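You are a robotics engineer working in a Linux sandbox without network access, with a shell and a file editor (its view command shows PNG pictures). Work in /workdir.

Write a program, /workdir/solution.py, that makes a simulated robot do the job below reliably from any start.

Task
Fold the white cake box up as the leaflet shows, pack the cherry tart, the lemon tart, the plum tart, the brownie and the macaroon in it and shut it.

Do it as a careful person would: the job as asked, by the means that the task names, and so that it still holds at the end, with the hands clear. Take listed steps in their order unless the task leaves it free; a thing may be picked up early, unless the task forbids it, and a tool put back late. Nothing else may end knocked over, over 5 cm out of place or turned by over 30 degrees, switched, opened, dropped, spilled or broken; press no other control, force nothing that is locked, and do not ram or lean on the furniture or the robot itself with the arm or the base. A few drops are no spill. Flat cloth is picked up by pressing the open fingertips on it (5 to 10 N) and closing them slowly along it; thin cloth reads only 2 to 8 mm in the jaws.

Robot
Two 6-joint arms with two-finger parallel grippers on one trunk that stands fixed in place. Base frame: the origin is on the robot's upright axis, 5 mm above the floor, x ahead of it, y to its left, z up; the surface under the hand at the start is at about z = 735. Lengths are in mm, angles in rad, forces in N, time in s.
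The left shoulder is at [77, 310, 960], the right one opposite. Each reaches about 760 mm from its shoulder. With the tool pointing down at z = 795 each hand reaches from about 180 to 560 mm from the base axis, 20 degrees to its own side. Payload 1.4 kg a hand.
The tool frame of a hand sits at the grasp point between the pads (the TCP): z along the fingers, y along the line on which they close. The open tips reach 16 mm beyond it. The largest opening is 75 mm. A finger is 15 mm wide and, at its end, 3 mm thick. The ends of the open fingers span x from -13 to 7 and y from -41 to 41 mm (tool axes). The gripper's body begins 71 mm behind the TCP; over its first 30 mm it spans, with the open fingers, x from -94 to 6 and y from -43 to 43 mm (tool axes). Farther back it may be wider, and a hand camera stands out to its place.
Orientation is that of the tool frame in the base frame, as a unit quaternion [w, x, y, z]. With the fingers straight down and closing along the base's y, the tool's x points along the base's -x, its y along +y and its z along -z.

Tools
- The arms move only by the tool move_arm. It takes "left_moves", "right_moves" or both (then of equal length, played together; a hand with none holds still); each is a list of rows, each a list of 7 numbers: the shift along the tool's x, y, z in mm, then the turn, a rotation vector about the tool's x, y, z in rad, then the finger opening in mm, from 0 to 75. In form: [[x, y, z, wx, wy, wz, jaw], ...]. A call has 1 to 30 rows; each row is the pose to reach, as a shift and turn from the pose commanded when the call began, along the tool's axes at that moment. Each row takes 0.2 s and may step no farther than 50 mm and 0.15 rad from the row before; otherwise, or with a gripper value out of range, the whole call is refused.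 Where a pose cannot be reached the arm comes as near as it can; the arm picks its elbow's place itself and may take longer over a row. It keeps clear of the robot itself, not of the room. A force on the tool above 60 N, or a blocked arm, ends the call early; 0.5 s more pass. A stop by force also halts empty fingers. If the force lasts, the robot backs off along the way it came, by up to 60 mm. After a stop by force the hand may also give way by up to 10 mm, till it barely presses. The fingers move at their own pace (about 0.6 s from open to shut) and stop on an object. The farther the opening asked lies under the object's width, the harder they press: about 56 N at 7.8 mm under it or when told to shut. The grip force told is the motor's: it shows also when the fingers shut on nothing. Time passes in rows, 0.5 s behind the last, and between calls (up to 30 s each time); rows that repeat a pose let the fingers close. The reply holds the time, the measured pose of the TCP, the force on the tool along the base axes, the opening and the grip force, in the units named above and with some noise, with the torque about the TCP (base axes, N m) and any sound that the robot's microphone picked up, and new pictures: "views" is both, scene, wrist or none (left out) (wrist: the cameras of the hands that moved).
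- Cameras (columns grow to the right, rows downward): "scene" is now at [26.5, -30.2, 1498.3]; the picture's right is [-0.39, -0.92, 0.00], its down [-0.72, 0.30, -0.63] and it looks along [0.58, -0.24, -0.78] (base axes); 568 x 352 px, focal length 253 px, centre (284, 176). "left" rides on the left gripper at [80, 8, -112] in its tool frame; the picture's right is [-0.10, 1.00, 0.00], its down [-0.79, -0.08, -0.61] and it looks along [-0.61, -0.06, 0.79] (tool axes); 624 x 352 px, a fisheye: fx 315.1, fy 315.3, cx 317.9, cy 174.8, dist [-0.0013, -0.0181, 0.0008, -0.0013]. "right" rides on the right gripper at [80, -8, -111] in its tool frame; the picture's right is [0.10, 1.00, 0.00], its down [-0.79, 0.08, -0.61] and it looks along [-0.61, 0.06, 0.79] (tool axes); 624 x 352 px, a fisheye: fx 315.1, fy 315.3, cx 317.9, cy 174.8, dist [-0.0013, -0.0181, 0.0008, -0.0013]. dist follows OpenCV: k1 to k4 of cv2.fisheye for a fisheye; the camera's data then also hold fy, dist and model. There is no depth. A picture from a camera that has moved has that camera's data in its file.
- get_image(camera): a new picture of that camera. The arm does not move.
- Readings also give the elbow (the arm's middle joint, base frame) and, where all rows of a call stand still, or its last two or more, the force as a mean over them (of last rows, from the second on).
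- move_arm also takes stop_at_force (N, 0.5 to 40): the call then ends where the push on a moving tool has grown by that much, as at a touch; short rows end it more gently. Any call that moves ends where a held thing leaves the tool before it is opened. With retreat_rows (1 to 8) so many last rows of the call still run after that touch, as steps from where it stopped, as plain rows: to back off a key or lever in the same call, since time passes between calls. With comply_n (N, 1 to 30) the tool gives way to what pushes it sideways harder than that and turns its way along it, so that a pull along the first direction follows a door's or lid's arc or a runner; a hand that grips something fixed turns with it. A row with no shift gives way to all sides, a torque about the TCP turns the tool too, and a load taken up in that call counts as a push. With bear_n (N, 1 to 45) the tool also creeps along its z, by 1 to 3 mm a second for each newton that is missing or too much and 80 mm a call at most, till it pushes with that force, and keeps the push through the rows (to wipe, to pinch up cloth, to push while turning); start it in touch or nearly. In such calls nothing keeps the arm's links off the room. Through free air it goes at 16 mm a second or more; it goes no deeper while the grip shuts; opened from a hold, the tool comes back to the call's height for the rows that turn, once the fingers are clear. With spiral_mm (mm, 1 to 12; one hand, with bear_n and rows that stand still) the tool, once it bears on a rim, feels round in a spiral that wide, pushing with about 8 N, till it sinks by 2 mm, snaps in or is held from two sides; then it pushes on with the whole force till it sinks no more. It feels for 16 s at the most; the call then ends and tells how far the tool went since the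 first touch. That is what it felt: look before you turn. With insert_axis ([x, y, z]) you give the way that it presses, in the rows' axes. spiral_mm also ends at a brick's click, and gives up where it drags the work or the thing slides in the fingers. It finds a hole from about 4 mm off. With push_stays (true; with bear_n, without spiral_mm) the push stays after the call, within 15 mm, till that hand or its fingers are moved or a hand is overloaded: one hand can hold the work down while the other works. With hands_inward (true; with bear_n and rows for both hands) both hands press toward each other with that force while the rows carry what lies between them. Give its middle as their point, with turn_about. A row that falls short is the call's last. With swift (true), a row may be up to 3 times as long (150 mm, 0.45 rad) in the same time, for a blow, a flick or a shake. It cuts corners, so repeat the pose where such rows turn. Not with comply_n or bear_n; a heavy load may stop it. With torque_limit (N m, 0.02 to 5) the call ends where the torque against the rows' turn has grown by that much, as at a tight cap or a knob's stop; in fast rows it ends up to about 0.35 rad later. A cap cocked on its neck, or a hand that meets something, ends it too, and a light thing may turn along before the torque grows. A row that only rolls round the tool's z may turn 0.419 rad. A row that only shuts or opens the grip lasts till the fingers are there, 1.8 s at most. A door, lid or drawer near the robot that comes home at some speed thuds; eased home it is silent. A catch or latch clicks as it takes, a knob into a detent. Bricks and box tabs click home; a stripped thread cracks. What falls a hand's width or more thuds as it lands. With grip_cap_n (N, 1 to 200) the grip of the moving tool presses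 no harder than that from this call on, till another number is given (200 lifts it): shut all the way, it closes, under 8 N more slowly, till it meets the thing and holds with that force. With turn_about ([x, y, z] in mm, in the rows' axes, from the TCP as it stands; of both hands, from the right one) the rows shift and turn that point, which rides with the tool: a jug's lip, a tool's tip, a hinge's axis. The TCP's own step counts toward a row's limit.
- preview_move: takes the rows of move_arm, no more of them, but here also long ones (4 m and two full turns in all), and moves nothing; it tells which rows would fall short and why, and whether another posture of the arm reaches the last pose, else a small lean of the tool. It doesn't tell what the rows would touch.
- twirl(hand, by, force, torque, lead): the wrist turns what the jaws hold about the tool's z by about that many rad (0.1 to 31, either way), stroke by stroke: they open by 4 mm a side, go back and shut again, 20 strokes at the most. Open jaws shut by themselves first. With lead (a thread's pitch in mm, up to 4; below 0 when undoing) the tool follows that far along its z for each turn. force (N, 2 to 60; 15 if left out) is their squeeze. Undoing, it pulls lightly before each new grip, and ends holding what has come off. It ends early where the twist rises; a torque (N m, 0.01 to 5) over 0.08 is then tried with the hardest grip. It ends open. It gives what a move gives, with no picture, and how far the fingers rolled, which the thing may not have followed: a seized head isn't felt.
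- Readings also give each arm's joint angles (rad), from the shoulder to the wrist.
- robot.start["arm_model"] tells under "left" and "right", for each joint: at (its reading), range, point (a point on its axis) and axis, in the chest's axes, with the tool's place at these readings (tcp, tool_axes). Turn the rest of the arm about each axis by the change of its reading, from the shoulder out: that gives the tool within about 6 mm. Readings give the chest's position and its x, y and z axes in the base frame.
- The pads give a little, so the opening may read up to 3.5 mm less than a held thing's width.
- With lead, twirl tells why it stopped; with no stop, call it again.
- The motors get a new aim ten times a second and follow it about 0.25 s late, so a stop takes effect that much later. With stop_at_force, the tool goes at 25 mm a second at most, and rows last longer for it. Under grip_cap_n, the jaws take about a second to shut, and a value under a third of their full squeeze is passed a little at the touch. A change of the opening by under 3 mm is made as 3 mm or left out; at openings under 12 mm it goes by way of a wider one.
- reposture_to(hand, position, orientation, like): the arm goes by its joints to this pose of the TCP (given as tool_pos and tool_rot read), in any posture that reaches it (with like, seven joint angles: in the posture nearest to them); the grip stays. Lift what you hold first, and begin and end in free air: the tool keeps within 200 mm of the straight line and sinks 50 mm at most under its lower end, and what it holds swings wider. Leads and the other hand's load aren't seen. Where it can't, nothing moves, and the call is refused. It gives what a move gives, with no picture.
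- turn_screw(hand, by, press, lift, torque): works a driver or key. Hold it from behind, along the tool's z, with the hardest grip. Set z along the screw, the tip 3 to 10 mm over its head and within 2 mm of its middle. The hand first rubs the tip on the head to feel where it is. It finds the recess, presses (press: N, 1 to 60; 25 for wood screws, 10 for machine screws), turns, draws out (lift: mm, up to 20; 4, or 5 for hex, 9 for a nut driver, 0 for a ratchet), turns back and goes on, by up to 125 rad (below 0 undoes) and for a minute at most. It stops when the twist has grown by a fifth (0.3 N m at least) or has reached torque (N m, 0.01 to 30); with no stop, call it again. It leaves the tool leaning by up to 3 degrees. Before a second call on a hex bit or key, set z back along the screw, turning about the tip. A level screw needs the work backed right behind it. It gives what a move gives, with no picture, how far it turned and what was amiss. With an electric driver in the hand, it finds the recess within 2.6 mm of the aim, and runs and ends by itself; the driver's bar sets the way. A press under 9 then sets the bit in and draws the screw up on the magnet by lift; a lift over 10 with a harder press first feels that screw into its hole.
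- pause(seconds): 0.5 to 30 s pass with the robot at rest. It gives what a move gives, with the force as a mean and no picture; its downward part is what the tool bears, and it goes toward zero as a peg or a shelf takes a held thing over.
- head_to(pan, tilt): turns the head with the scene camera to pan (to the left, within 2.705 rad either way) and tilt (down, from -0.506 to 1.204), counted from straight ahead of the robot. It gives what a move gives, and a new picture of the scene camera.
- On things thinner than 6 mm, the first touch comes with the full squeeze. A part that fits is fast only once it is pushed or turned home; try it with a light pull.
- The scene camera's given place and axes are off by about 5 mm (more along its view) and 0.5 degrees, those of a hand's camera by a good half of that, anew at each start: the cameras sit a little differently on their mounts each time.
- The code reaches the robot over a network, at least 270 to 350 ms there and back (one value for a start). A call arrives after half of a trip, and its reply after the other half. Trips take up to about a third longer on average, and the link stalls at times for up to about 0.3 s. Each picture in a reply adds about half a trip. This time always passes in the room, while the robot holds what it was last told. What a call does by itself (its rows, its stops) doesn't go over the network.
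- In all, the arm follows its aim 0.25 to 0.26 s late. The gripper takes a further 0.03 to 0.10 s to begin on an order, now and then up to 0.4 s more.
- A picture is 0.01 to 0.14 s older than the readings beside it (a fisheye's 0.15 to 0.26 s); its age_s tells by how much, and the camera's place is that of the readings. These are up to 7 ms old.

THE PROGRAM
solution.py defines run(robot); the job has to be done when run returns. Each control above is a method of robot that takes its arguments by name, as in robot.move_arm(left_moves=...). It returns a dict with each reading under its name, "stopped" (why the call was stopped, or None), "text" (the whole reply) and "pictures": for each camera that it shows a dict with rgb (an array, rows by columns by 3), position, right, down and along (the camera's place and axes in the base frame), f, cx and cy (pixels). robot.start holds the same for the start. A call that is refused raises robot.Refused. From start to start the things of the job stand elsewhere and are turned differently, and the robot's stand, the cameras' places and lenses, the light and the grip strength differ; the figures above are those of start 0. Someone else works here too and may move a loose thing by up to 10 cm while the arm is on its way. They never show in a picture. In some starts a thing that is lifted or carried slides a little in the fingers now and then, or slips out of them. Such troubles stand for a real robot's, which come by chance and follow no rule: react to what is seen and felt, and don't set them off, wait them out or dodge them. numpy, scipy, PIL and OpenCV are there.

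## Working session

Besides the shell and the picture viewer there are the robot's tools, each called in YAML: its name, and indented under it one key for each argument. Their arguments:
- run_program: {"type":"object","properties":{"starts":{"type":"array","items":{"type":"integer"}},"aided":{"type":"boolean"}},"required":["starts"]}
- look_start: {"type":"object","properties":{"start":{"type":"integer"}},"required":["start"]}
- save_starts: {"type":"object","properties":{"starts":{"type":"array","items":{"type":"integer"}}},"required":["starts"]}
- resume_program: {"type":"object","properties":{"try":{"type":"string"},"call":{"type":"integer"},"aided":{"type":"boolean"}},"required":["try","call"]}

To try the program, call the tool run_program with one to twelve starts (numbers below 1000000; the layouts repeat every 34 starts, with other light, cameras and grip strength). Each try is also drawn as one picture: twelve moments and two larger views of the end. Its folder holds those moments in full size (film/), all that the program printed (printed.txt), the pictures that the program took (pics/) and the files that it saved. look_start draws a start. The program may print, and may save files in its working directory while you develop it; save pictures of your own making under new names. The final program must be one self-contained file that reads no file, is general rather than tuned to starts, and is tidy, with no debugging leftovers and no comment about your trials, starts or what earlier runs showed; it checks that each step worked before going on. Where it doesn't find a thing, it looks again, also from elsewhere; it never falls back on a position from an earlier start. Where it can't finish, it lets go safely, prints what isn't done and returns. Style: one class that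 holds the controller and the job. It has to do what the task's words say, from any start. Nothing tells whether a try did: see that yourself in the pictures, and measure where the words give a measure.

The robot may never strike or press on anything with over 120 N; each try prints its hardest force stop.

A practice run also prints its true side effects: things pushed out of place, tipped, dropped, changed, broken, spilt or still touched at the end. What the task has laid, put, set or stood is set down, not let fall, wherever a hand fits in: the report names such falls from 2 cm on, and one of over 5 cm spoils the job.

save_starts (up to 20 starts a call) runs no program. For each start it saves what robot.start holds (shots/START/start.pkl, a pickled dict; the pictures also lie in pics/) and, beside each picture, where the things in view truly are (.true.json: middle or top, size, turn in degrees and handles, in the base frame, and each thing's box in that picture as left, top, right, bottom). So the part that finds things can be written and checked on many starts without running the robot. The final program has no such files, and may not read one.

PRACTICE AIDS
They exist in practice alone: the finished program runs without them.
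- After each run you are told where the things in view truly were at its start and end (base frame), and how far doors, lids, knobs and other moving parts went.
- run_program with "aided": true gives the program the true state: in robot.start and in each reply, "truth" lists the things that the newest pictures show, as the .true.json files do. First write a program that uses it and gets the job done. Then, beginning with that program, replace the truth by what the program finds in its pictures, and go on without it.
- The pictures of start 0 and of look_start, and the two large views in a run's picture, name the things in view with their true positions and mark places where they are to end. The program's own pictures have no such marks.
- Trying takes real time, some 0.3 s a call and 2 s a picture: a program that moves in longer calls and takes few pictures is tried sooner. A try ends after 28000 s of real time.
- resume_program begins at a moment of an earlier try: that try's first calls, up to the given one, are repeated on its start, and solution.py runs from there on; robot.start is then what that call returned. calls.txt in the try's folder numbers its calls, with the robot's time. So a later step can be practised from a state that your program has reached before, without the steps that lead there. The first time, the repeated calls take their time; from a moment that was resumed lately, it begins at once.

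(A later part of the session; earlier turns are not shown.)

View /tmp/m0.png

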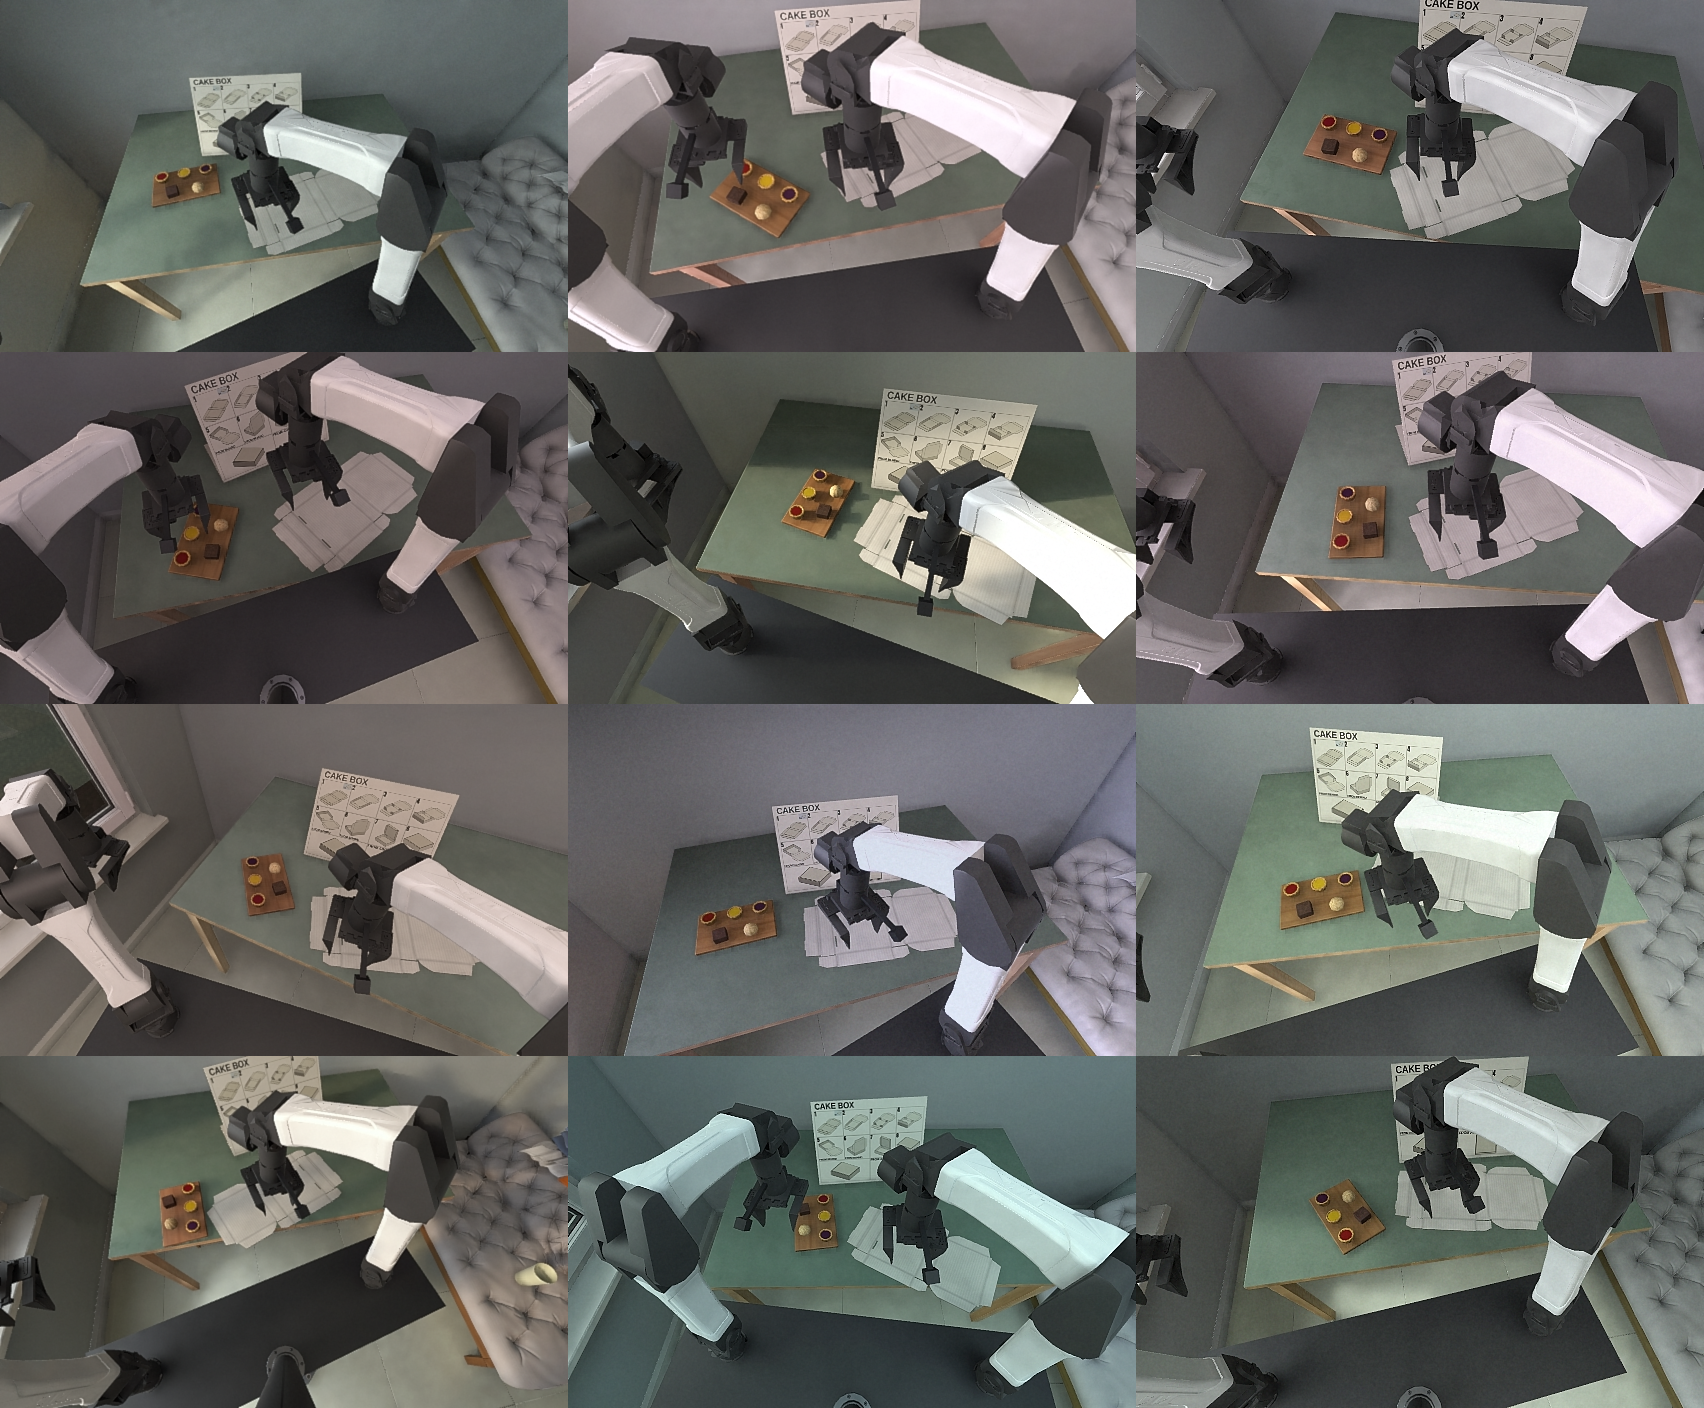

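View /tmp/m1.png

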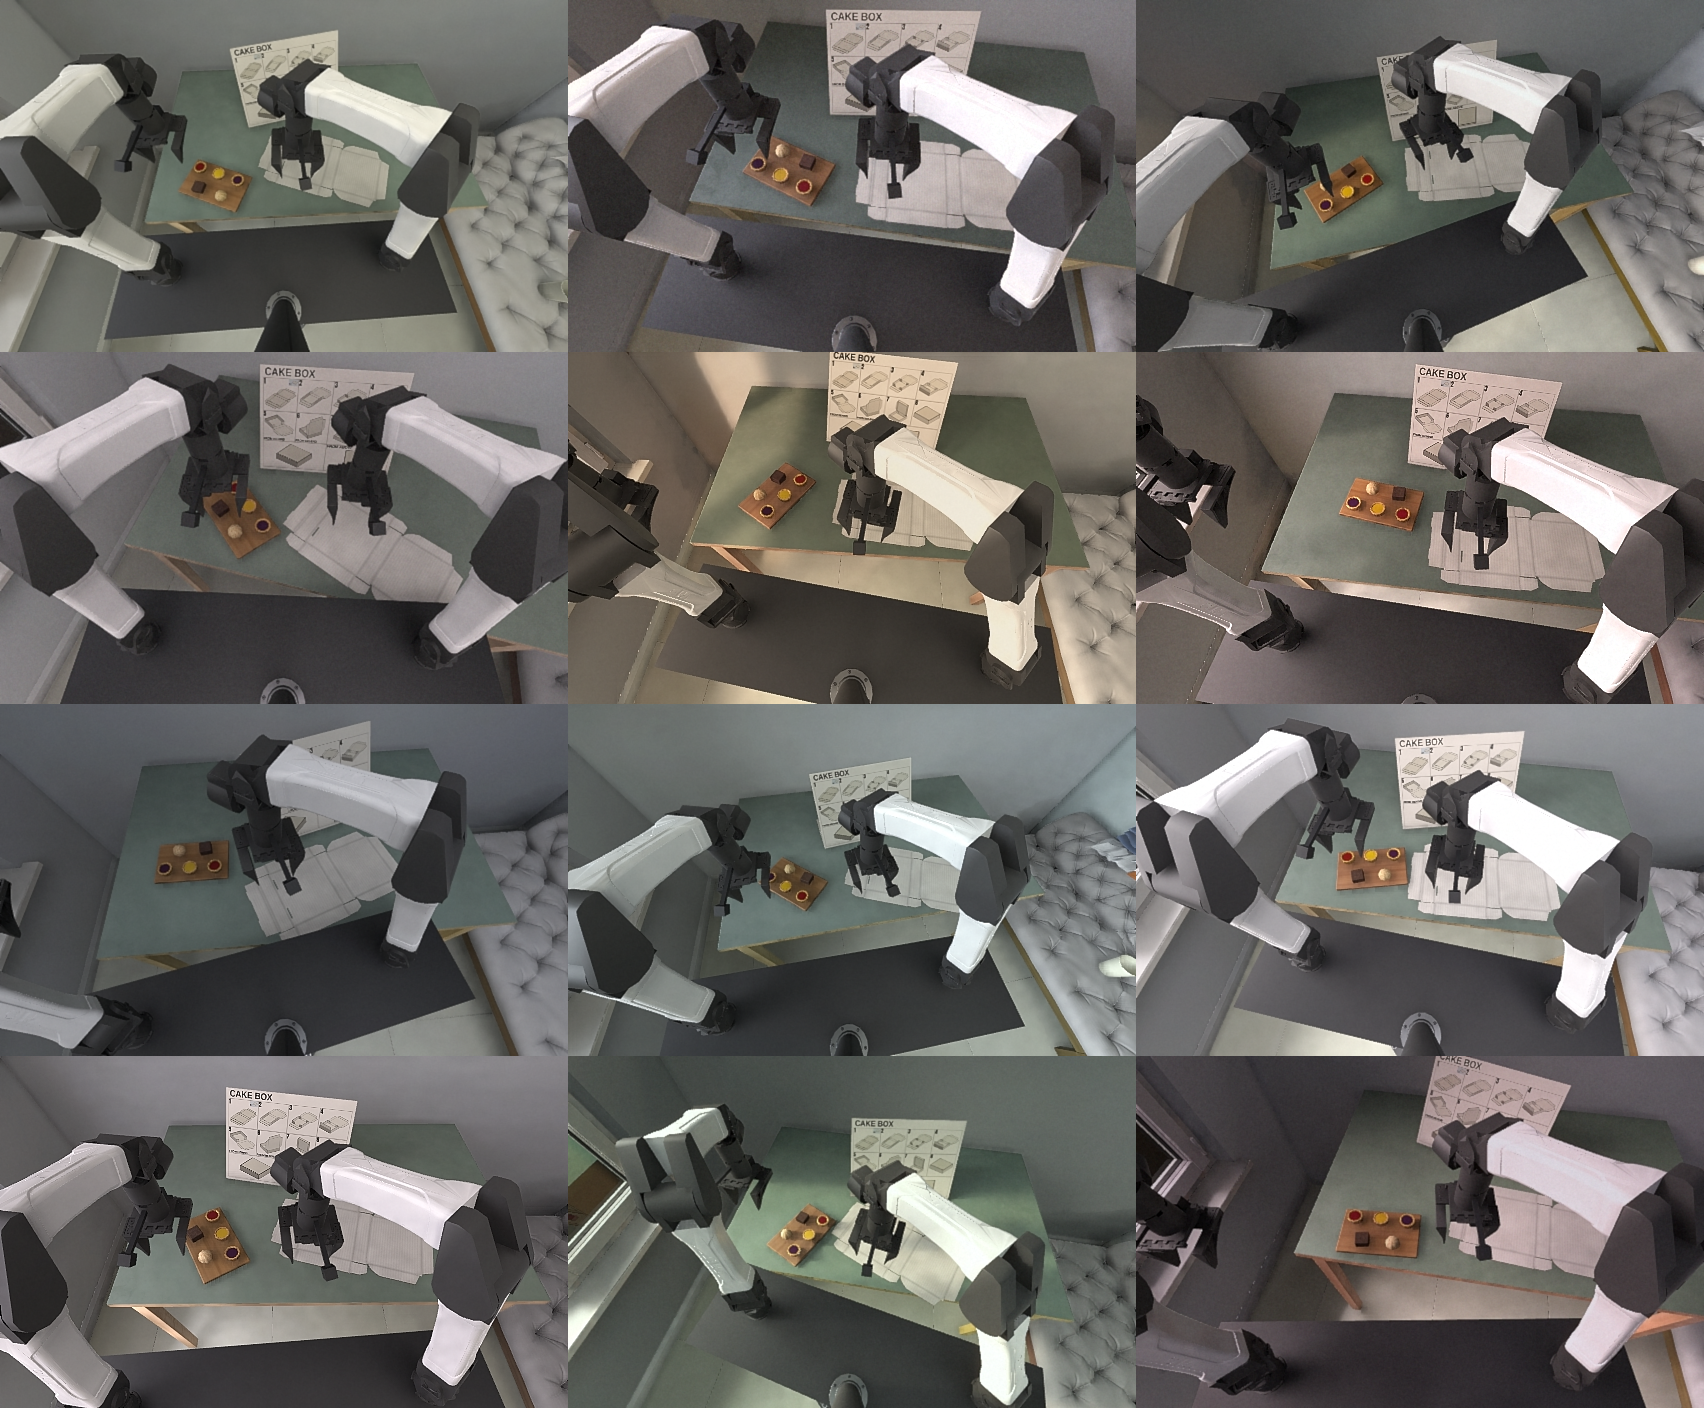

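View /tmp/m2.png

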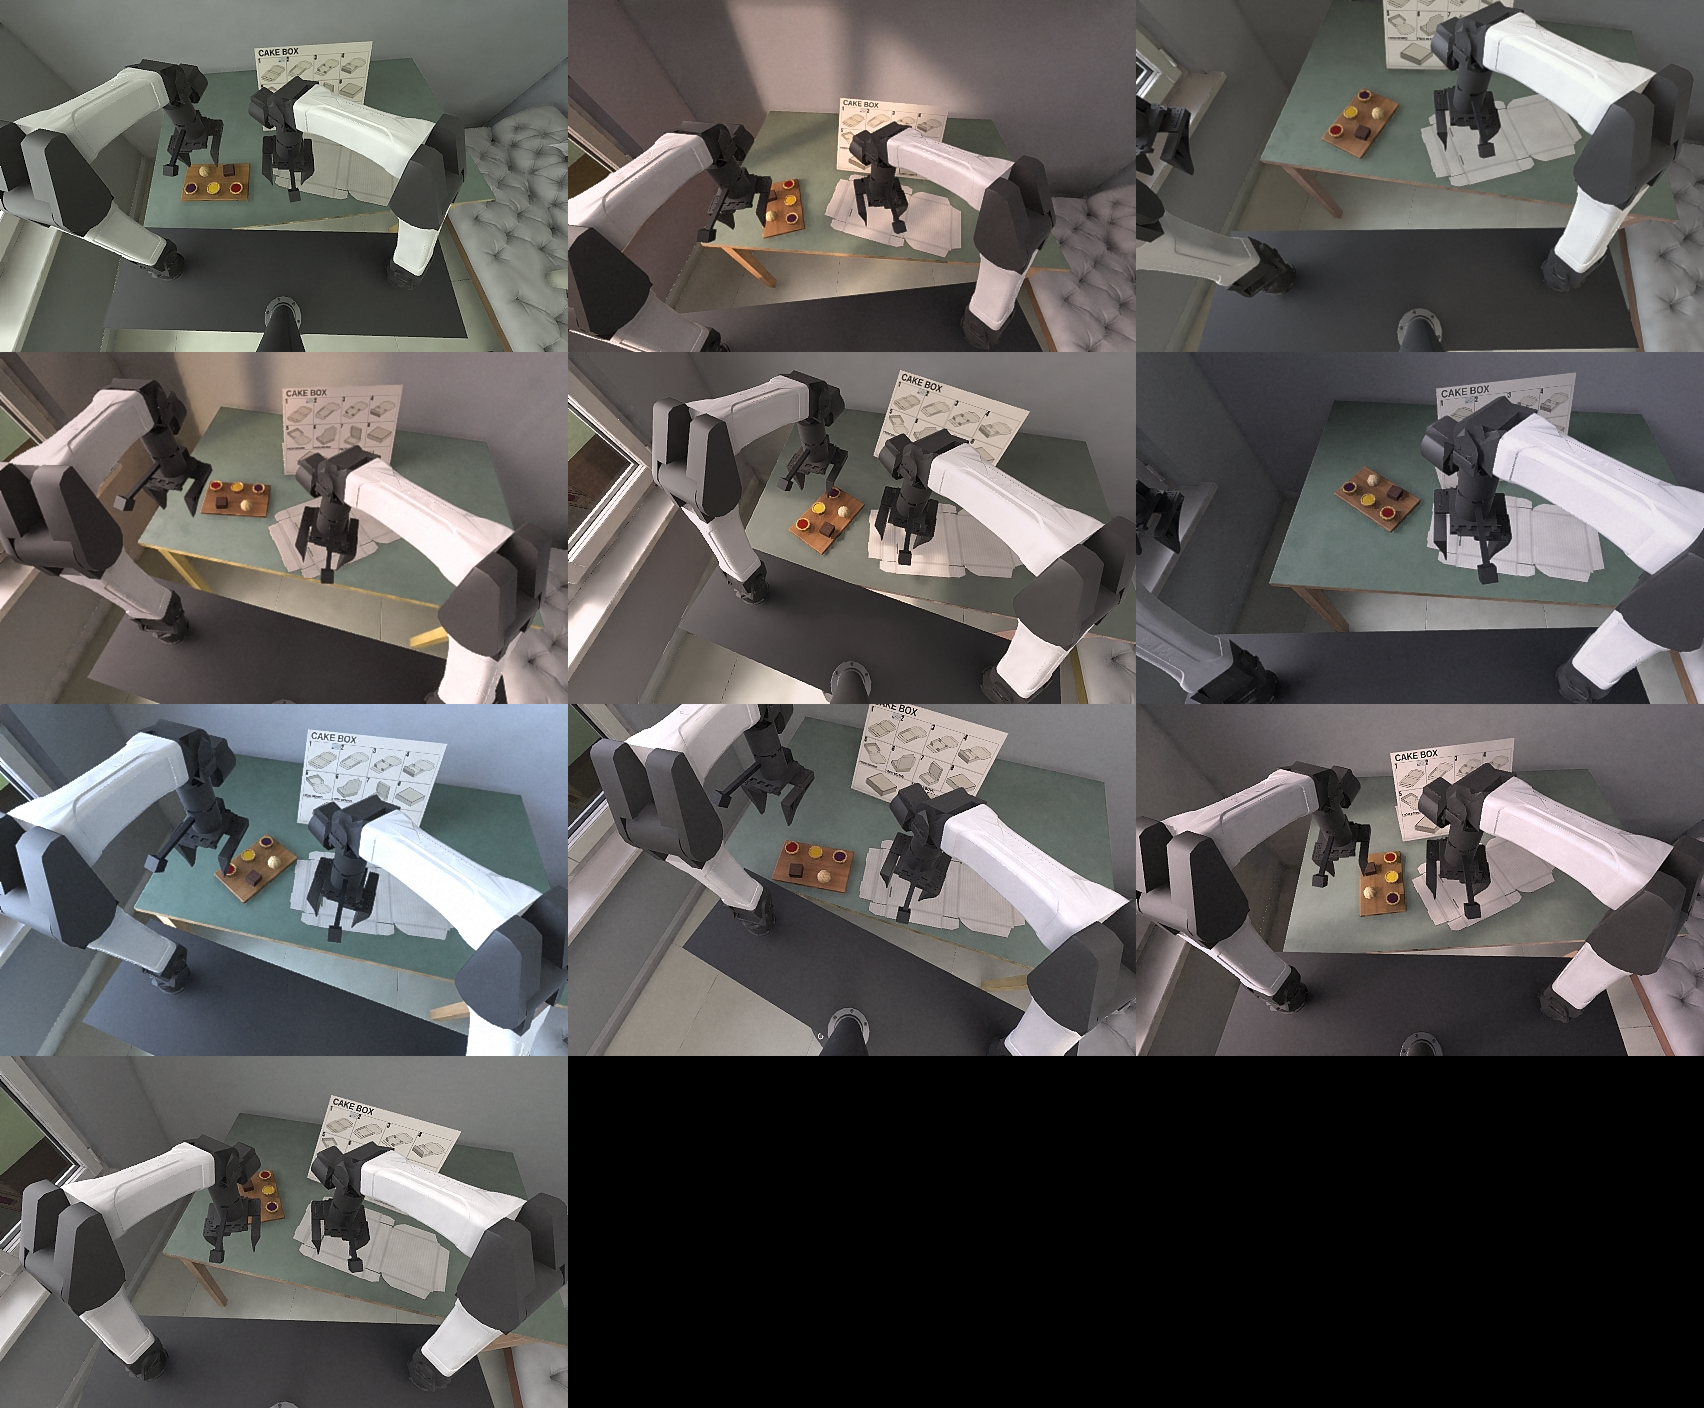

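```bash
cd /workdir; python3 - <<'E'
import json,pickle,numpy as np
names={}
for s in range(34):
    th={}
    for c in ['scene','right','left']:
        d=json.load(open(f'shots/{s}/pics/000_{c}.true.json'))
        for t in d['things']: th[t['name']]=t
    b=th['white cake box']; c=np.array(b['centre']); a=np.radians(b['yaw'])
    R=np.array([[np.cos(a),np.sin(a),0],[-np.sin(a),np.cos(a),0],[0,0,1]])
    for n,t in th.items():
        if 'box' in n and n!='white cake box':
            e=names.setdefault(n,{})
            for k in ['centre','pivot','top']:
                if k in t: e.setdefault(k,[]).append(R@(np.array(t[k])-c))
            if 'handles' in t:
                for i,h in enumerate(t['handles']): e.setdefault('h%d'%i,[]).append(R@(np.array(h)-c))
            if 'axis' in t: e.setdefault('axis',[]).append(R@np.array(t['axis']))
            for k in ['now','shut_open','size']:
                if k in t: e.setdefault(k,[]).append(np.array(t[k]))
        elif n not in names: names[n]={}; print(t)
for n,e in names.items():
    print(n,{k:(np.round(np.mean(v,0),1).tolist(),round(float(np.std(v,0).max()),1),len(v)) for k,v in e.items()})
E
```

```text
{'name': 'white cake box', 'centre': [455.0, -252.0, 736.0], 'size': [193.0, 173.0, 3.0], 'yaw': 179.0, 'tilt': 0, 'foot_top_z': [735.0, 738.0], 'box': [3, 161, 75, 236]}
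{'name': 'cherry tart', 'centre': [754.0, 150.0, 758.0], 'size': [46.0, 46.0, 22.0], 'yaw': 83.0, 'tilt': 0, 'foot_top_z': [747.0, 768.0]}
{'name': 'lemon tart', 'centre': [743.0, 71.0, 758.0], 'size': [46.0, 46.0, 22.0], 'yaw': 120.0, 'tilt': 0, 'foot_top_z': [747.0, 768.0]}
{'name': 'plum tart', 'centre': [731.0, -8.0, 758.0], 'size': [46.0, 46.0, 22.0], 'yaw': 157.0, 'tilt': 0, 'foot_top_z': [747.0, 768.0]}
{'name': 'brownie', 'centre': [675.0, 125.0, 759.0], 'size': [40.0, 40.0, 24.0], 'yaw': 91.0, 'tilt': 0, 'foot_top_z': [747.0, 771.0]}
{'name': 'macaroon', 'centre': [663.0, 36.0, 759.0], 'size': [42.0, 42.0, 25.0], 'yaw': 83.0, 'tilt': 0, 'foot_top_z': [747.0, 772.0]}
{'name': 'cooling board', 'centre': [421.0, 191.0, 748.0], 'size': [150.0, 240.0, 12.0], 'yaw': 142.0, 'tilt': 0, 'foot_top_z': [742.0, 754.0], 'box': [195, 10, 420, 187]}
white cake box {}
cherry tart {}
white cake box inside {'top': ([-0.1, 1.6, 1.6], 0.5, 34), 'size': ([166.0, 136.0], 0.0, 34)}
lemon tart {}
plum tart {}
brownie {}
macaroon {}
white cake box right front ear {'centre': ([116.9, -108.9, 0.0], 0.7, 33), 'pivot': ([117.7, -83.2, 0.0], 0.6, 33), 'h0': ([112.7, -128.6, 0.0], 0.7, 33), 'axis': ([-1.0, 0.0, 0.0], 0.0, 33), 'now': (0.0, 0.0, 33), 'shut_open': ([90.0, 0.0], 0.0, 33)}
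white cake box right side {'centre': ([117.0, -0.1, 0.0], 0.6, 33), 'pivot': ([96.5, -0.0, 0.0], 0.6, 33), 'axis': ([-0.0, -1.0, 0.0], 0.0, 33), 'now': (0.0, 0.0, 33), 'shut_open': ([90.0, 0.0], 0.0, 33)}
white cake box wall top {'centre': ([-0.1, -131.2, 0.0], 0.7, 33), 'pivot': ([0.1, -127.7, 0.0], 0.7, 33), 'axis': ([-1.0, 0.0, 0.0], 0.0, 33), 'now': (0.0, 0.0, 33), 'shut_open': ([90.0, 0.0], 0.0, 33)}
white cake box front wall {'centre': ([-0.0, -107.3, 0.0], 0.6, 33), 'pivot': ([0.0, -86.6, 0.0], 0.6, 33), 'axis': ([-1.0, 0.0, 0.0], 0.0, 33), 'now': (-0.0, 0.0, 33), 'shut_open': ([90.0, 0.0], 0.0, 33)}
white cake box inner wall {'centre': ([-0.1, -154.5, 0.0], 0.8, 30), 'pivot': ([-0.1, -134.5, 0.0], 0.8, 30), 'h0': ([-0.2, -166.7, 0.0], 0.9, 30), 'axis': ([-1.0, 0.0, 0.0], 0.0, 30), 'now': (0.0, 0.0, 30), 'shut_open': ([90.0, 0.0], 0.0, 30)}
white cake box right back ear {'centre': ([116.8, 106.5, 0.0], 0.7, 33), 'pivot': ([117.7, 83.2, 0.0], 0.6, 33), 'h0': ([112.8, 123.7, 0.0], 0.8, 33), 'axis': ([1.0, -0.0, 0.0], 0.0, 33), 'now': (0.0, 0.0, 33), 'shut_open': ([90.0, 0.0], 0.0, 33)}
white cake box left front ear {'centre': ([-117.0, -108.8, 0.0], 0.8, 20), 'pivot': ([-117.8, -83.2, 0.0], 0.7, 20), 'h0': ([-108.4, -128.4, 0.0], 0.8, 20), 'axis': ([-1.0, -0.0, 0.0], 0.0, 20), 'now': (0.0, 0.0, 20), 'shut_open': ([90.0, 0.0], 0.0, 20)}
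white cake box back wall {'centre': ([-0.0, 107.2, 0.0], 0.8, 33), 'pivot': ([0.0, 86.7, 0.0], 0.7, 33), 'axis': ([1.0, -0.0, 0.0], 0.0, 33), 'now': (0.0, 0.0, 33), 'shut_open': ([90.0, 0.0], 0.0, 33)}
white cake box left side {'centre': ([-117.1, -0.0, 0.0], 0.7, 11), 'pivot': ([-96.5, -0.2, 0.0], 0.5, 11), 'axis': ([-0.0, 1.0, 0.0], 0.0, 11), 'now': (0.0, 0.0, 11), 'shut_open': ([90.0, 0.0], 0.0, 11)}
cooling board {}
white cake box right lid wing {'centre': ([107.7, 211.8, 0.0], 1.0, 16), 'pivot': ([92.0, 209.3, 0.0], 1.2, 16), 'h0': ([117.1, 220.7, 0.0], 1.1, 16), 'axis': ([0.0, -1.0, 0.0], 0.0, 16), 'now': (0.0, 0.0, 16), 'shut_open': ([90.0, 0.0], 0.0, 16)}
white cake box lid {'centre': ([0.3, 209.3, 0.0], 1.5, 7), 'pivot': ([0.1, 127.3, 0.0], 0.9, 7), 'axis': ([1.0, -0.0, 0.0], 0.0, 7), 'now': (0.0, 0.0, 7), 'shut_open': ([90.0, 0.0], 0.0, 7)}
white cake box left back ear {'centre': ([-116.9, 106.3, 0.0], 0.0, 1), 'pivot': ([-117.3, 82.9, 0.0], 0.0, 1), 'h0': ([-108.3, 123.9, 0.0], 0.0, 1), 'axis': ([1.0, -0.0, 0.0], 0.0, 1), 'now': (0.0, 0.0, 1), 'shut_open': ([90.0, 0.0], 0.0, 1)}
white cake box left lid wing {'centre': ([-107.4, 212.4, 0.0], 0.0, 1), 'pivot': ([-91.7, 209.4, 0.0], 0.0, 1), 'h0': ([-116.9, 221.4, 0.0], 0.0, 1), 'axis': ([0.0, 1.0, 0.0], 0.0, 1), 'now': (0.0, 0.0, 1), 'shut_open': ([90.0, 0.0], 0.0, 1)}
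white cake box lid flap {'centre': ([-0.5, 306.7, 0.0], 0.0, 1), 'pivot': ([0.4, 290.3, 0.0], 0.0, 1), 'h0': ([0.3, 315.8, 0.0], 0.0, 1), 'axis': ([1.0, -0.0, 0.0], 0.0, 1), 'now': (0.1, 0.0, 1), 'shut_open': ([90.0, 0.0], 0.0, 1)}
```

```bash
mkdir -p /workdir/dev; cd /workdir; cat > dev/kin.py <<'E'
import numpy as np, pickle
from scipy.spatial.transform import Rotation as Rot
class Kin:
    def __init__(s, m, chest=(0,0,960.)):
        keep=[0,1,3,4,5,6]
        s.at=np.array(m['at'])[keep]; s.rng=np.array(m['range'])[keep]
        s.pt=np.array(m['point'])[keep]+chest; s.ax=np.array(m['axis'])[keep]
        s.ax/=np.linalg.norm(s.ax,axis=1)[:,None]
        s.tcp=np.array(m['tcp'])+chest
        s.R0=Rot.from_matrix(np.array(m['tool_axes']).T).as_matrix()
    def fk(s,q,full=False):
        R=np.eye(3); t=np.zeros(3); P=[];A=[]
        for i in range(6):
            P.append(R@s.pt[i]+t); A.append(R@s.ax[i])
            Ri=Rot.from_rotvec(s.ax[i]*(q[i]-s.at[i])).as_matrix()
            t=t+R@(s.pt[i]-Ri@s.pt[i]); R=R@Ri
        p=R@s.tcp+t; Rt=R@s.R0
        return (p,Rt,np.array(P),np.array(A)) if full else (p,Rt)
    def jac(s,q):
        p,R,P,A=s.fk(q,True)
        return p,R,np.vstack([np.cross(A,p-P).T,A.T])
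    def ik(s,p,R,q0=None,it=60):
        q=np.array(s.at if q0 is None else q0,float)
        for _ in range(it):
            pp,RR,J=s.jac(q)
            e=np.r_[p-pp,200*Rot.from_matrix(R@RR.T).as_rotvec()]
            if np.abs(e).max()<0.05: break
            J=J.copy(); J[3:]*=200
            dq=np.linalg.solve(J.T@J+np.eye(6)*20,J.T@e)
            dq*=min(1,0.4/np.abs(dq).max())
            q=np.clip(q+dq,s.rng[:,0],s.rng[:,1])
        return q,np.linalg.norm(e[:3]),np.linalg.norm(e[3:])/200
def load(start=0):
    st=pickle.load(open(f'/workdir/shots/{start}/start.pkl','rb'))
    return {h:Kin(st['arm_model'][h]) for h in ('left','right')}
if __name__=='__main__':
    np.set_printoptions(precision=2,suppress=True)
    K=load()
    for h,k in K.items():
        q=np.array([0,0,np.pi/2,np.pi/2-0.04,np.pi/2,0]); print(h,k.fk(q,True))
    D=np.diag([-1.,1,-1]); k=K['right']
    for tilt in (0,15,30,45,60):
        for z in (750,800,900):
            ok=[]
            for r in range(60,800,10):
                R=Rot.from_euler('y',-tilt,degrees=True).as_matrix()@D
                q,e,a=k.ik(np.array([60+r,-300,z]),R)
                if e<1 and a<.01: ok.append(r)
            print(tilt,z,ok[0],ok[-1])
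E
python3 dev/kin.py
```

```text
left (array([ 290.6 ,  300.04, 1042.11]), array([[-1.  ,  0.  ,  0.04],
       [ 0.  ,  1.  , -0.  ],
       [-0.04, -0.  , -1.  ]]), array([[  60.  ,  300.  ,  919.1 ],
       [  80.01,  299.97,  960.  ],
       [  80.01,  299.99, 1224.  ],
       [ 324.99,  299.97, 1283.99],
       [ 367.39,  299.96, 1211.6 ],
       [ 329.35,  300.  , 1174.77]]), array([[ 0.  ,  0.  , -1.  ],
       [ 0.  ,  1.  ,  0.  ],
       [ 0.  ,  1.  , -0.  ],
       [ 0.  ,  1.  ,  0.  ],
       [ 1.  , -0.  ,  0.04],
       [-0.04,  0.  ,  1.  ]]))
right (array([ 290.69, -299.95, 1042.18]), array([[-1.  ,  0.  ,  0.04],
       [ 0.  ,  1.  ,  0.  ],
       [-0.04,  0.  , -1.  ]]), array([[  60.  , -300.  ,  919.1 ],
       [  79.95, -300.  ,  960.  ],
       [  80.01, -300.02, 1223.99],
       [ 324.99, -299.99, 1284.07],
       [ 367.36, -300.  , 1211.68],
       [ 329.4 , -299.98, 1174.85]]), array([[ 0.  ,  0.  ,  1.  ],
       [-0.  ,  1.  ,  0.  ],
       [-0.  ,  1.  , -0.  ],
       [-0.  ,  1.  ,  0.  ],
       [-1.  , -0.  , -0.04],
       [ 0.04,  0.  , -1.  ]]))
0 750 60 490
0 800 60 480
0 900 60 450
15 750 120 550
15 800 60 550
15 900 60 520
30 750 190 610
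30 800 150 610
30 900 60 590
45 750 250 670
45 800 240 670
45 900 110 650
60 750 330 720
60 800 300 720
60 900 180 710
```

```bash
cd /workdir; cat > dev/base0.py <<'E'
import numpy as np, pickle, time
from scipy.spatial.transform import Rotation as Rot
from PIL import Image
np.set_printoptions(precision=1,suppress=True,linewidth=200)
DOWN=np.diag([-1.,1,-1])
def quat(q): return Rot.from_quat([q[1],q[2],q[3],q[0]]).as_matrix()
def rz(d): return Rot.from_euler('z',d,degrees=True).as_matrix()
def ry(d): return Rot.from_euler('y',d,degrees=True).as_matrix()
def rx(d): return Rot.from_euler('x',d,degrees=True).as_matrix()
class B:
    def __init__(s,robot):
        s.r=robot; s.last=robot.start; s.log=[('start',robot.start)]
        s.cmd={h:[np.array(s.last[h+'_tool_pos']),quat(s.last[h+'_tool_rot']),s.last[h+'_gripper_width']] for h in('left','right')}
    def pose(s,h): return np.array(s.last[h+'_tool_pos']),quat(s.last[h+'_tool_rot'])
    def took(s,tag,r):
        s.last={**s.last,**r}; s.log.append((tag,r)); return r
    def go(s,h,p=None,R=None,jaw=None,step=35,turn=0.12,hold=0,tag='',**kw):
        p0,R0,j0=s.cmd[h]
        p=p0 if p is None else np.array(p,float); R=R0 if R is None else R; jaw=j0 if jaw is None else jaw
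        w=Rot.from_matrix(R0.T@R).as_rotvec(); d=R0.T@(p-p0)
        n=int(max(1,np.ceil(np.linalg.norm(d)/step),np.ceil(np.linalg.norm(w)/turn)))
        if n+hold>30:
            s.go(h,p0+(p-p0)/2,R0@Rot.from_rotvec(w/2).as_matrix(),jaw,step,turn)
            return s.go(h,p,R,jaw,step,turn,hold,tag,**kw)
        rows=[[*(d*k/n),*(w*k/n),jaw] for k in range(1,n+1)]; rows+=rows[-1:]*hold
        r=s.took(tag,s.r.move_arm(**{h+'_moves':[[float(x) for x in a] for a in rows]},**kw))
        s.cmd[h]=[p,R,jaw]
        pm,Rm=s.pose(h)
        print(f"{tag} t={r['t']:.1f} {h} cmd",p,'err',pm-p,np.degrees(Rot.from_matrix(Rm@R.T).as_rotvec()),'F',r[h+'_ft_force'],'w',r[h+'_gripper_width'],r['stopped'])
        return r
    def save(s): pickle.dump(s.log,open('log.pkl','wb'))
E
cat dev/base0.py > solution.py; cat >> solution.py <<'E'
def run(robot):
    b=B(robot)
    print([x for x in dir(robot) if not x.startswith('_')])
    for t in robot.start.get('truth',[]): print(t)
    r=b.go('right',[250,-480,1000],rz(-45)@DOWN,views='both'); print(r['text'])
    b.go('left',[250,480,1000],rz(45)@DOWN)
    b.took('head',robot.head_to(pan=0.0,tilt=0.75))
    r=b.took('head',robot.head_to(pan=-0.1,tilt=1.1)); print(r['text'])
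    b.go('right',[450,-100,1000],rz(15)@ry(-35)@DOWN,views='both')
    b.go('right',[560,-60,950],rz(15)@ry(-40)@DOWN,views='both')
    b.go('right',[560,30,950],rz(15)@ry(-40)@DOWN,views='both')
    b.go('right',[560,30,870],rz(15)@ry(-40)@DOWN,views='both')
    b.go('right',[560,-60,870],rz(15)@ry(-40)@DOWN,views='both')
    b.go('right',[420,-150,900],ry(15)@DOWN,views='both')
    b.go('right',[420,-300,900],ry(15)@DOWN,views='both')
    b.save()
E
```

```text
(no output)
```

run_program:
  starts: [2]
  aided: true

```text
start 2: the program ran to its end; ended at 27 s after 11 calls; force stops 0; side effects: none; picture: runs/003_start2/film.png
truly, at the start (base frame, mm): white cake box middle [365.0, -83.0, 747.0], turned -158.0 degrees; cherry tart middle [521.0, 304.0, 768.0], turned 77.0 degrees; white cake box inside top [366.0, -84.0, 748.0], turned -158.0 degrees; lemon tart middle [502.0, 226.0, 768.0], turned 114.0 degrees; plum tart middle [484.0, 148.0, 768.0], turned 151.0 degrees; brownie middle [440.0, 286.0, 769.0], turned 85.0 degrees; macaroon middle [419.0, 199.0, 770.0], turned 77.0 degrees; white cake box right front ear middle [216.0, -26.0, 747.0], turned to 0.0 degrees (shut 90.0, open 0.0); white cake box front wall middle [325.0, 17.0, 747.0], turned to -0.0 degrees (shut 90.0, open 0.0); white cake box wall top middle [316.0, 39.0, 747.0], turned to -0.0 degrees (shut 90.0, open 0.0); white cake box inner wall middle [307.0, 61.0, 747.0], turned to 0.0 degrees (shut 90.0, open 0.0); white cake box right side middle [257.0, -127.0, 747.0], turned to 0.0 degrees (shut 90.0, open 0.0); white cake box left front ear middle [433.0, 62.0, 747.0], turned to 0.0 degrees (shut 90.0, open 0.0); white cake box left side middle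 [474.0, -39.0, 747.0], turned to 0.0 degrees (shut 90.0, open 0.0); white cake box right back ear middle [297.0, -225.0, 747.0], turned to 0.0 degrees (shut 90.0, open 0.0); white cake box back wall middle [406.0, -182.0, 747.0], turned to -0.0 degrees (shut 90.0, open 0.0)
truly, at the end (base frame, mm): white cake box middle [365.0, -83.0, 747.0], turned -158.0 degrees; cherry tart middle [521.0, 304.0, 768.0], turned 77.0 degrees; white cake box inside top [366.0, -84.0, 748.0], turned -158.0 degrees; lemon tart middle [502.0, 226.0, 768.0], turned 114.0 degrees; plum tart middle [484.0, 148.0, 768.0], turned 151.0 degrees; brownie middle [440.0, 286.0, 769.0], turned 85.0 degrees; macaroon middle [419.0, 199.0, 770.0], turned 77.0 degrees; white cake box lid middle [444.0, -277.0, 747.0], turned to 0.0 degrees (shut 90.0, open 0.0); white cake box lid flap middle [481.0, -367.0, 747.0], turned to 0.0 degrees (shut 90.0, open 0.0); white cake box right lid wing middle [345.0, -320.0, 747.0], turned to 0.0 degrees (shut 90.0, open 0.0); white cake box back wall middle [406.0, -182.0, 747.0], turned to -0.0 degrees (shut 90.0, open 0.0); white cake box left lid wing middle [545.0, -239.0, 747.0], turned to 0.0 degrees (shut 90.0, open 0.0); white cake box right back ear middle [297.0, -225.0, 747.0], turned to 0.0 degrees (shut 90.0, open 0.0); white cake box left back ear middle [514.0, -137.0, 747.0], turned to 0.0 degrees (shut 90.0, open 0.0); white cake box right side middle [257.0, -127.0, 747.0], turned to 0.0 degrees (shut 90.0, open 0.0); box leaflet middle [694.0, -161.0, 878.0], turned -94.0 degrees
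truly, parts that move: white cake box right front ear turns from 90 (shut) to 0 (open) degrees: 0 at the start, 0 to 0 on the way, 0 at the end; white cake box front wall turns from 90 (shut) to 0 (open) degrees: -0 at the start, -0 to -0 on the way, -0 at the end; white cake box wall top turns from 90 (shut) to 0 (open) degrees: -0 at the start, -0 to -0 on the way, -0 at the end; white cake box inner wall turns from 90 (shut) to 0 (open) degrees: 0 at the start, 0 to 0 on the way, 0 at the end; white cake box right side turns from 90 (shut) to 0 (open) degrees: 0 at the start, 0 to 0 on the way, 0 at the end; white cake box left front ear turns from 90 (shut) to 0 (open) degrees: 0 at the start, 0 to 0 on the way, 0 at the end; white cake box left side turns from 90 (shut) to 0 (open) degrees: 0 at the start, 0 to 0 on the way, 0 at the end; white cake box right back ear turns from 90 (shut) to 0 (open) degrees: 0 at the start, 0 to 0 on the way, 0 at the end

 t=3.5 right cmd [ 250. -480. 1000.] err [-0.9  0.5 -0.9] [-0.3 -0.1  0.1] F [-3.1, 3.5, -3.6] w 74.9 None
t: 3.5
left_tool_pos: [213.0, 510.6, 961.8]
left_tool_rot: [0.0, -0.001, 1.0, 0.011]
left_ft_force: [0.1, -0.1, -0.3]
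left_moment: [0.01, 0.04, 0.01]
left_gripper_width: 74.9
left_grasp_force: 0.0
left_joint angles: [-0.812, 0.051, 0.0, 1.847, 1.229, 1.585, -0.81]
left_elbow: [83.0, 323.9, 1224.1]
right_tool_pos: [249.1, -479.5, 999.1]
right_tool_rot: [0.002, 0.382, 0.924, -0.002]
right_ft_force: [-3.1, 3.5, -3.6]
right_moment: [-0.08, 0.02, -0.05]
right_gripper_width: 74.9
right_grasp_force: 0.1
right_joint angles: [-0.761, 0.122, 0.0, 1.62, 1.396, 1.573, 0.021]
right_elbow: [97.8, -336.1, 1221.9]
right joints allow a turn about the tool's z of: [2.094, -2.094]
chest position: [0.1, 0.2, 960.0]
chest axes: [[1.0, 0.0, 0.0], [0.0, 1.0, 0.0], [0.0, 0.0, 1.0]]
head pan, tilt: [0.054, 1.117]
 t=6.2 left cmd [ 250.  480. 1000.] err [-1.8  0.6 -0.1] [ 0.1  0.  -0.1] F [-3.5, -1.8, -2.8] w 74.9 None
t: 9.6
left_tool_pos: [248.2, 480.8, 999.9]
left_tool_rot: [0.0, -0.382, 0.924, 0.001]
left_ft_force: [-3.0, -2.2, -1.7]
left_moment: [0.06, -0.03, -0.03]
left_gripper_width: 74.9
left_grasp_force: 0.0
left_joint angles: [-0.766, 0.126, 0.0, 1.611, 1.403, 1.573, 0.017]
left_elbow: [98.1, 337.0, 1222.1]
right_tool_pos: [249.2, -479.8, 999.1]
right_tool_rot: [0.002, 0.382, 0.924, -0.002]
right_ft_force: [-2.0, 1.9, -0.8]
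right_moment: [-0.07, -0.03, 0.0]
right_gripper_width: 74.9
right_grasp_force: 0.0
right_joint angles: [-0.761, 0.122, 0.0, 1.62, 1.395, 1.573, 0.023]
right_elbow: [97.8, -336.1, 1221.9]
chest position: [0.1, 0.2, 960.0]
chest axes: [[1.0, 0.0, 0.0], [0.0, 1.0, 0.0], [0.0, 0.0, 1.0]]
head pan, tilt: [-0.099, 1.098]
 t=13.2 right cmd [ 450. -100. 1000.] err [-3.4 -2.2  0.7] [ 0.3  0.4 -0.1] F [-4.5, -2.6, -2.4] w 74.9 None
 t=15.5 right cmd [560. -60. 950.] err [-2.   2.4  2.5] [ 0.4 -0.2  0.1] F [-9.9, -4.7, -1.7] w 74.9 None
 t=17.4 right cmd [560.  30. 950.] err [ 1.3 -1.   5.2] [ 0.4 -0.2  0.4] F [-10.4, -6.9, -3.0] w 74.9 None
 t=19.2 right cmd [560.  30. 870.] err [-0.4 -0.1 -7.3] [-0.4  1.   0.5] F [8.7, 6.2, 0.5] w 74.9 None
 t=21.0 right cmd [560. -60. 870.] err [-0.9 -0.5 -6.5] [-0.5  1.  -0.3] F [7.5, 4.9, -0.3] w 74.9 None
 t=24.1 right cmd [ 420. -150.  900.] err [11.2  7.8 -0.4] [ 0.8 -5.1  1.6] F [-2.8, -0.1, -0.9] w 74.9 None
 t=26.5 right cmd [ 420. -300.  900.] err [11.9  8.1 -9.8] [ 1.  -3.5  0.8] F [10.5, 1.0, 0.5] w 74.9 None
```

```bash
cd /workdir; ls runs/003_start2 runs/003_start2/pics runs/003_start2/film; cat runs/003_start2/calls.txt | cut -c1-200; head -3 runs/003_start2/printed.txt | cut -c1-400; cat > dev/mont.py <<'E'
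import sys,glob
from PIL import Image,ImageDraw
def mont(files,out,cols=3,scale=1.0):
    ims=[Image.open(f).convert('RGB') for f in files]
    w=int(max(i.width for i in ims)*scale);h=int(max(i.height for i in ims)*scale)
    W=Image.new('RGB',(w*min(cols,len(ims)),h*((len(ims)+cols-1)//cols)))
    for k,(im,f) in enumerate(zip(ims,files)):
        im=im.resize((int(im.width*scale),int(im.height*scale)),Image.LANCZOS)
        ImageDraw.Draw(im).text((3,3),f.split('/')[-1],fill=(255,255,0))
        W.paste(im,(w*(k%cols),h*(k//cols)))
    W.save(out)
if __name__=='__main__':
    mont(sys.argv[4:],sys.argv[1],int(sys.argv[2]),float(sys.argv[3]))
E
python3 dev/mont.py /tmp/a.png 3 1 runs/003_start2/pics/*right.png runs/003_start2/pics/00[3-4]_scene.png
```

```text
runs/003_start2:
calls.txt
film
film.png
log.pkl
pics
printed.txt
solution.py

runs/003_start2/film:
00_0s.png
01_4s.png
02_8s.png
03_10s.png
04_13s.png
05_15s.png
06_17s.png
07_19s.png
08_21s.png
09_24s.png
10_26s.png
11_27s.png

runs/003_start2/pics:
000_left.json
000_left.png
000_right.json
000_right.png
000_scene.json
000_scene.png
001_right.json
001_right.png
001_scene.json
001_scene.png
003_scene.json
003_scene.png
004_scene.json
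004_scene.png
005_right.json
005_right.png
005_scene.json
005_scene.png
006_right.json
006_right.png
006_scene.json
006_scene.png
007_right.json
007_right.png
007_scene.json
007_scene.png
008_right.json
008_right.png
008_scene.json
008_scene.png
009_right.json
009_right.png
009_scene.json
009_scene.png
010_right.json
010_right.png
010_scene.json
010_scene.png
011_right.json
011_right.png
011_scene.json
011_scene.png
1 3.5 s move_arm
2 6.2 s move_arm
3 7.8 s head_to
4 9.6 s head_to
5 13.2 s move_arm
6 15.5 s move_arm
7 17.4 s move_arm
8 19.2 s move_arm
9 21.0 s move_arm
10 24.1 s move_arm
11 26.5 s move_arm
['Refused', 'start']
{'name': 'white cake box', 'centre': [365.0, -83.0, 747.0], 'size': [193.0, 173.0, 3.0], 'yaw': -158.0, 'tilt': 0, 'foot_top_z': [745.0, 748.0]}
{'name': 'cherry tart', 'centre': [521.0, 304.0, 768.0], 'size': [46.0, 46.0, 22.0], 'yaw': 77.0, 'tilt': 0, 'foot_top_z': [757.0, 779.0]}
```

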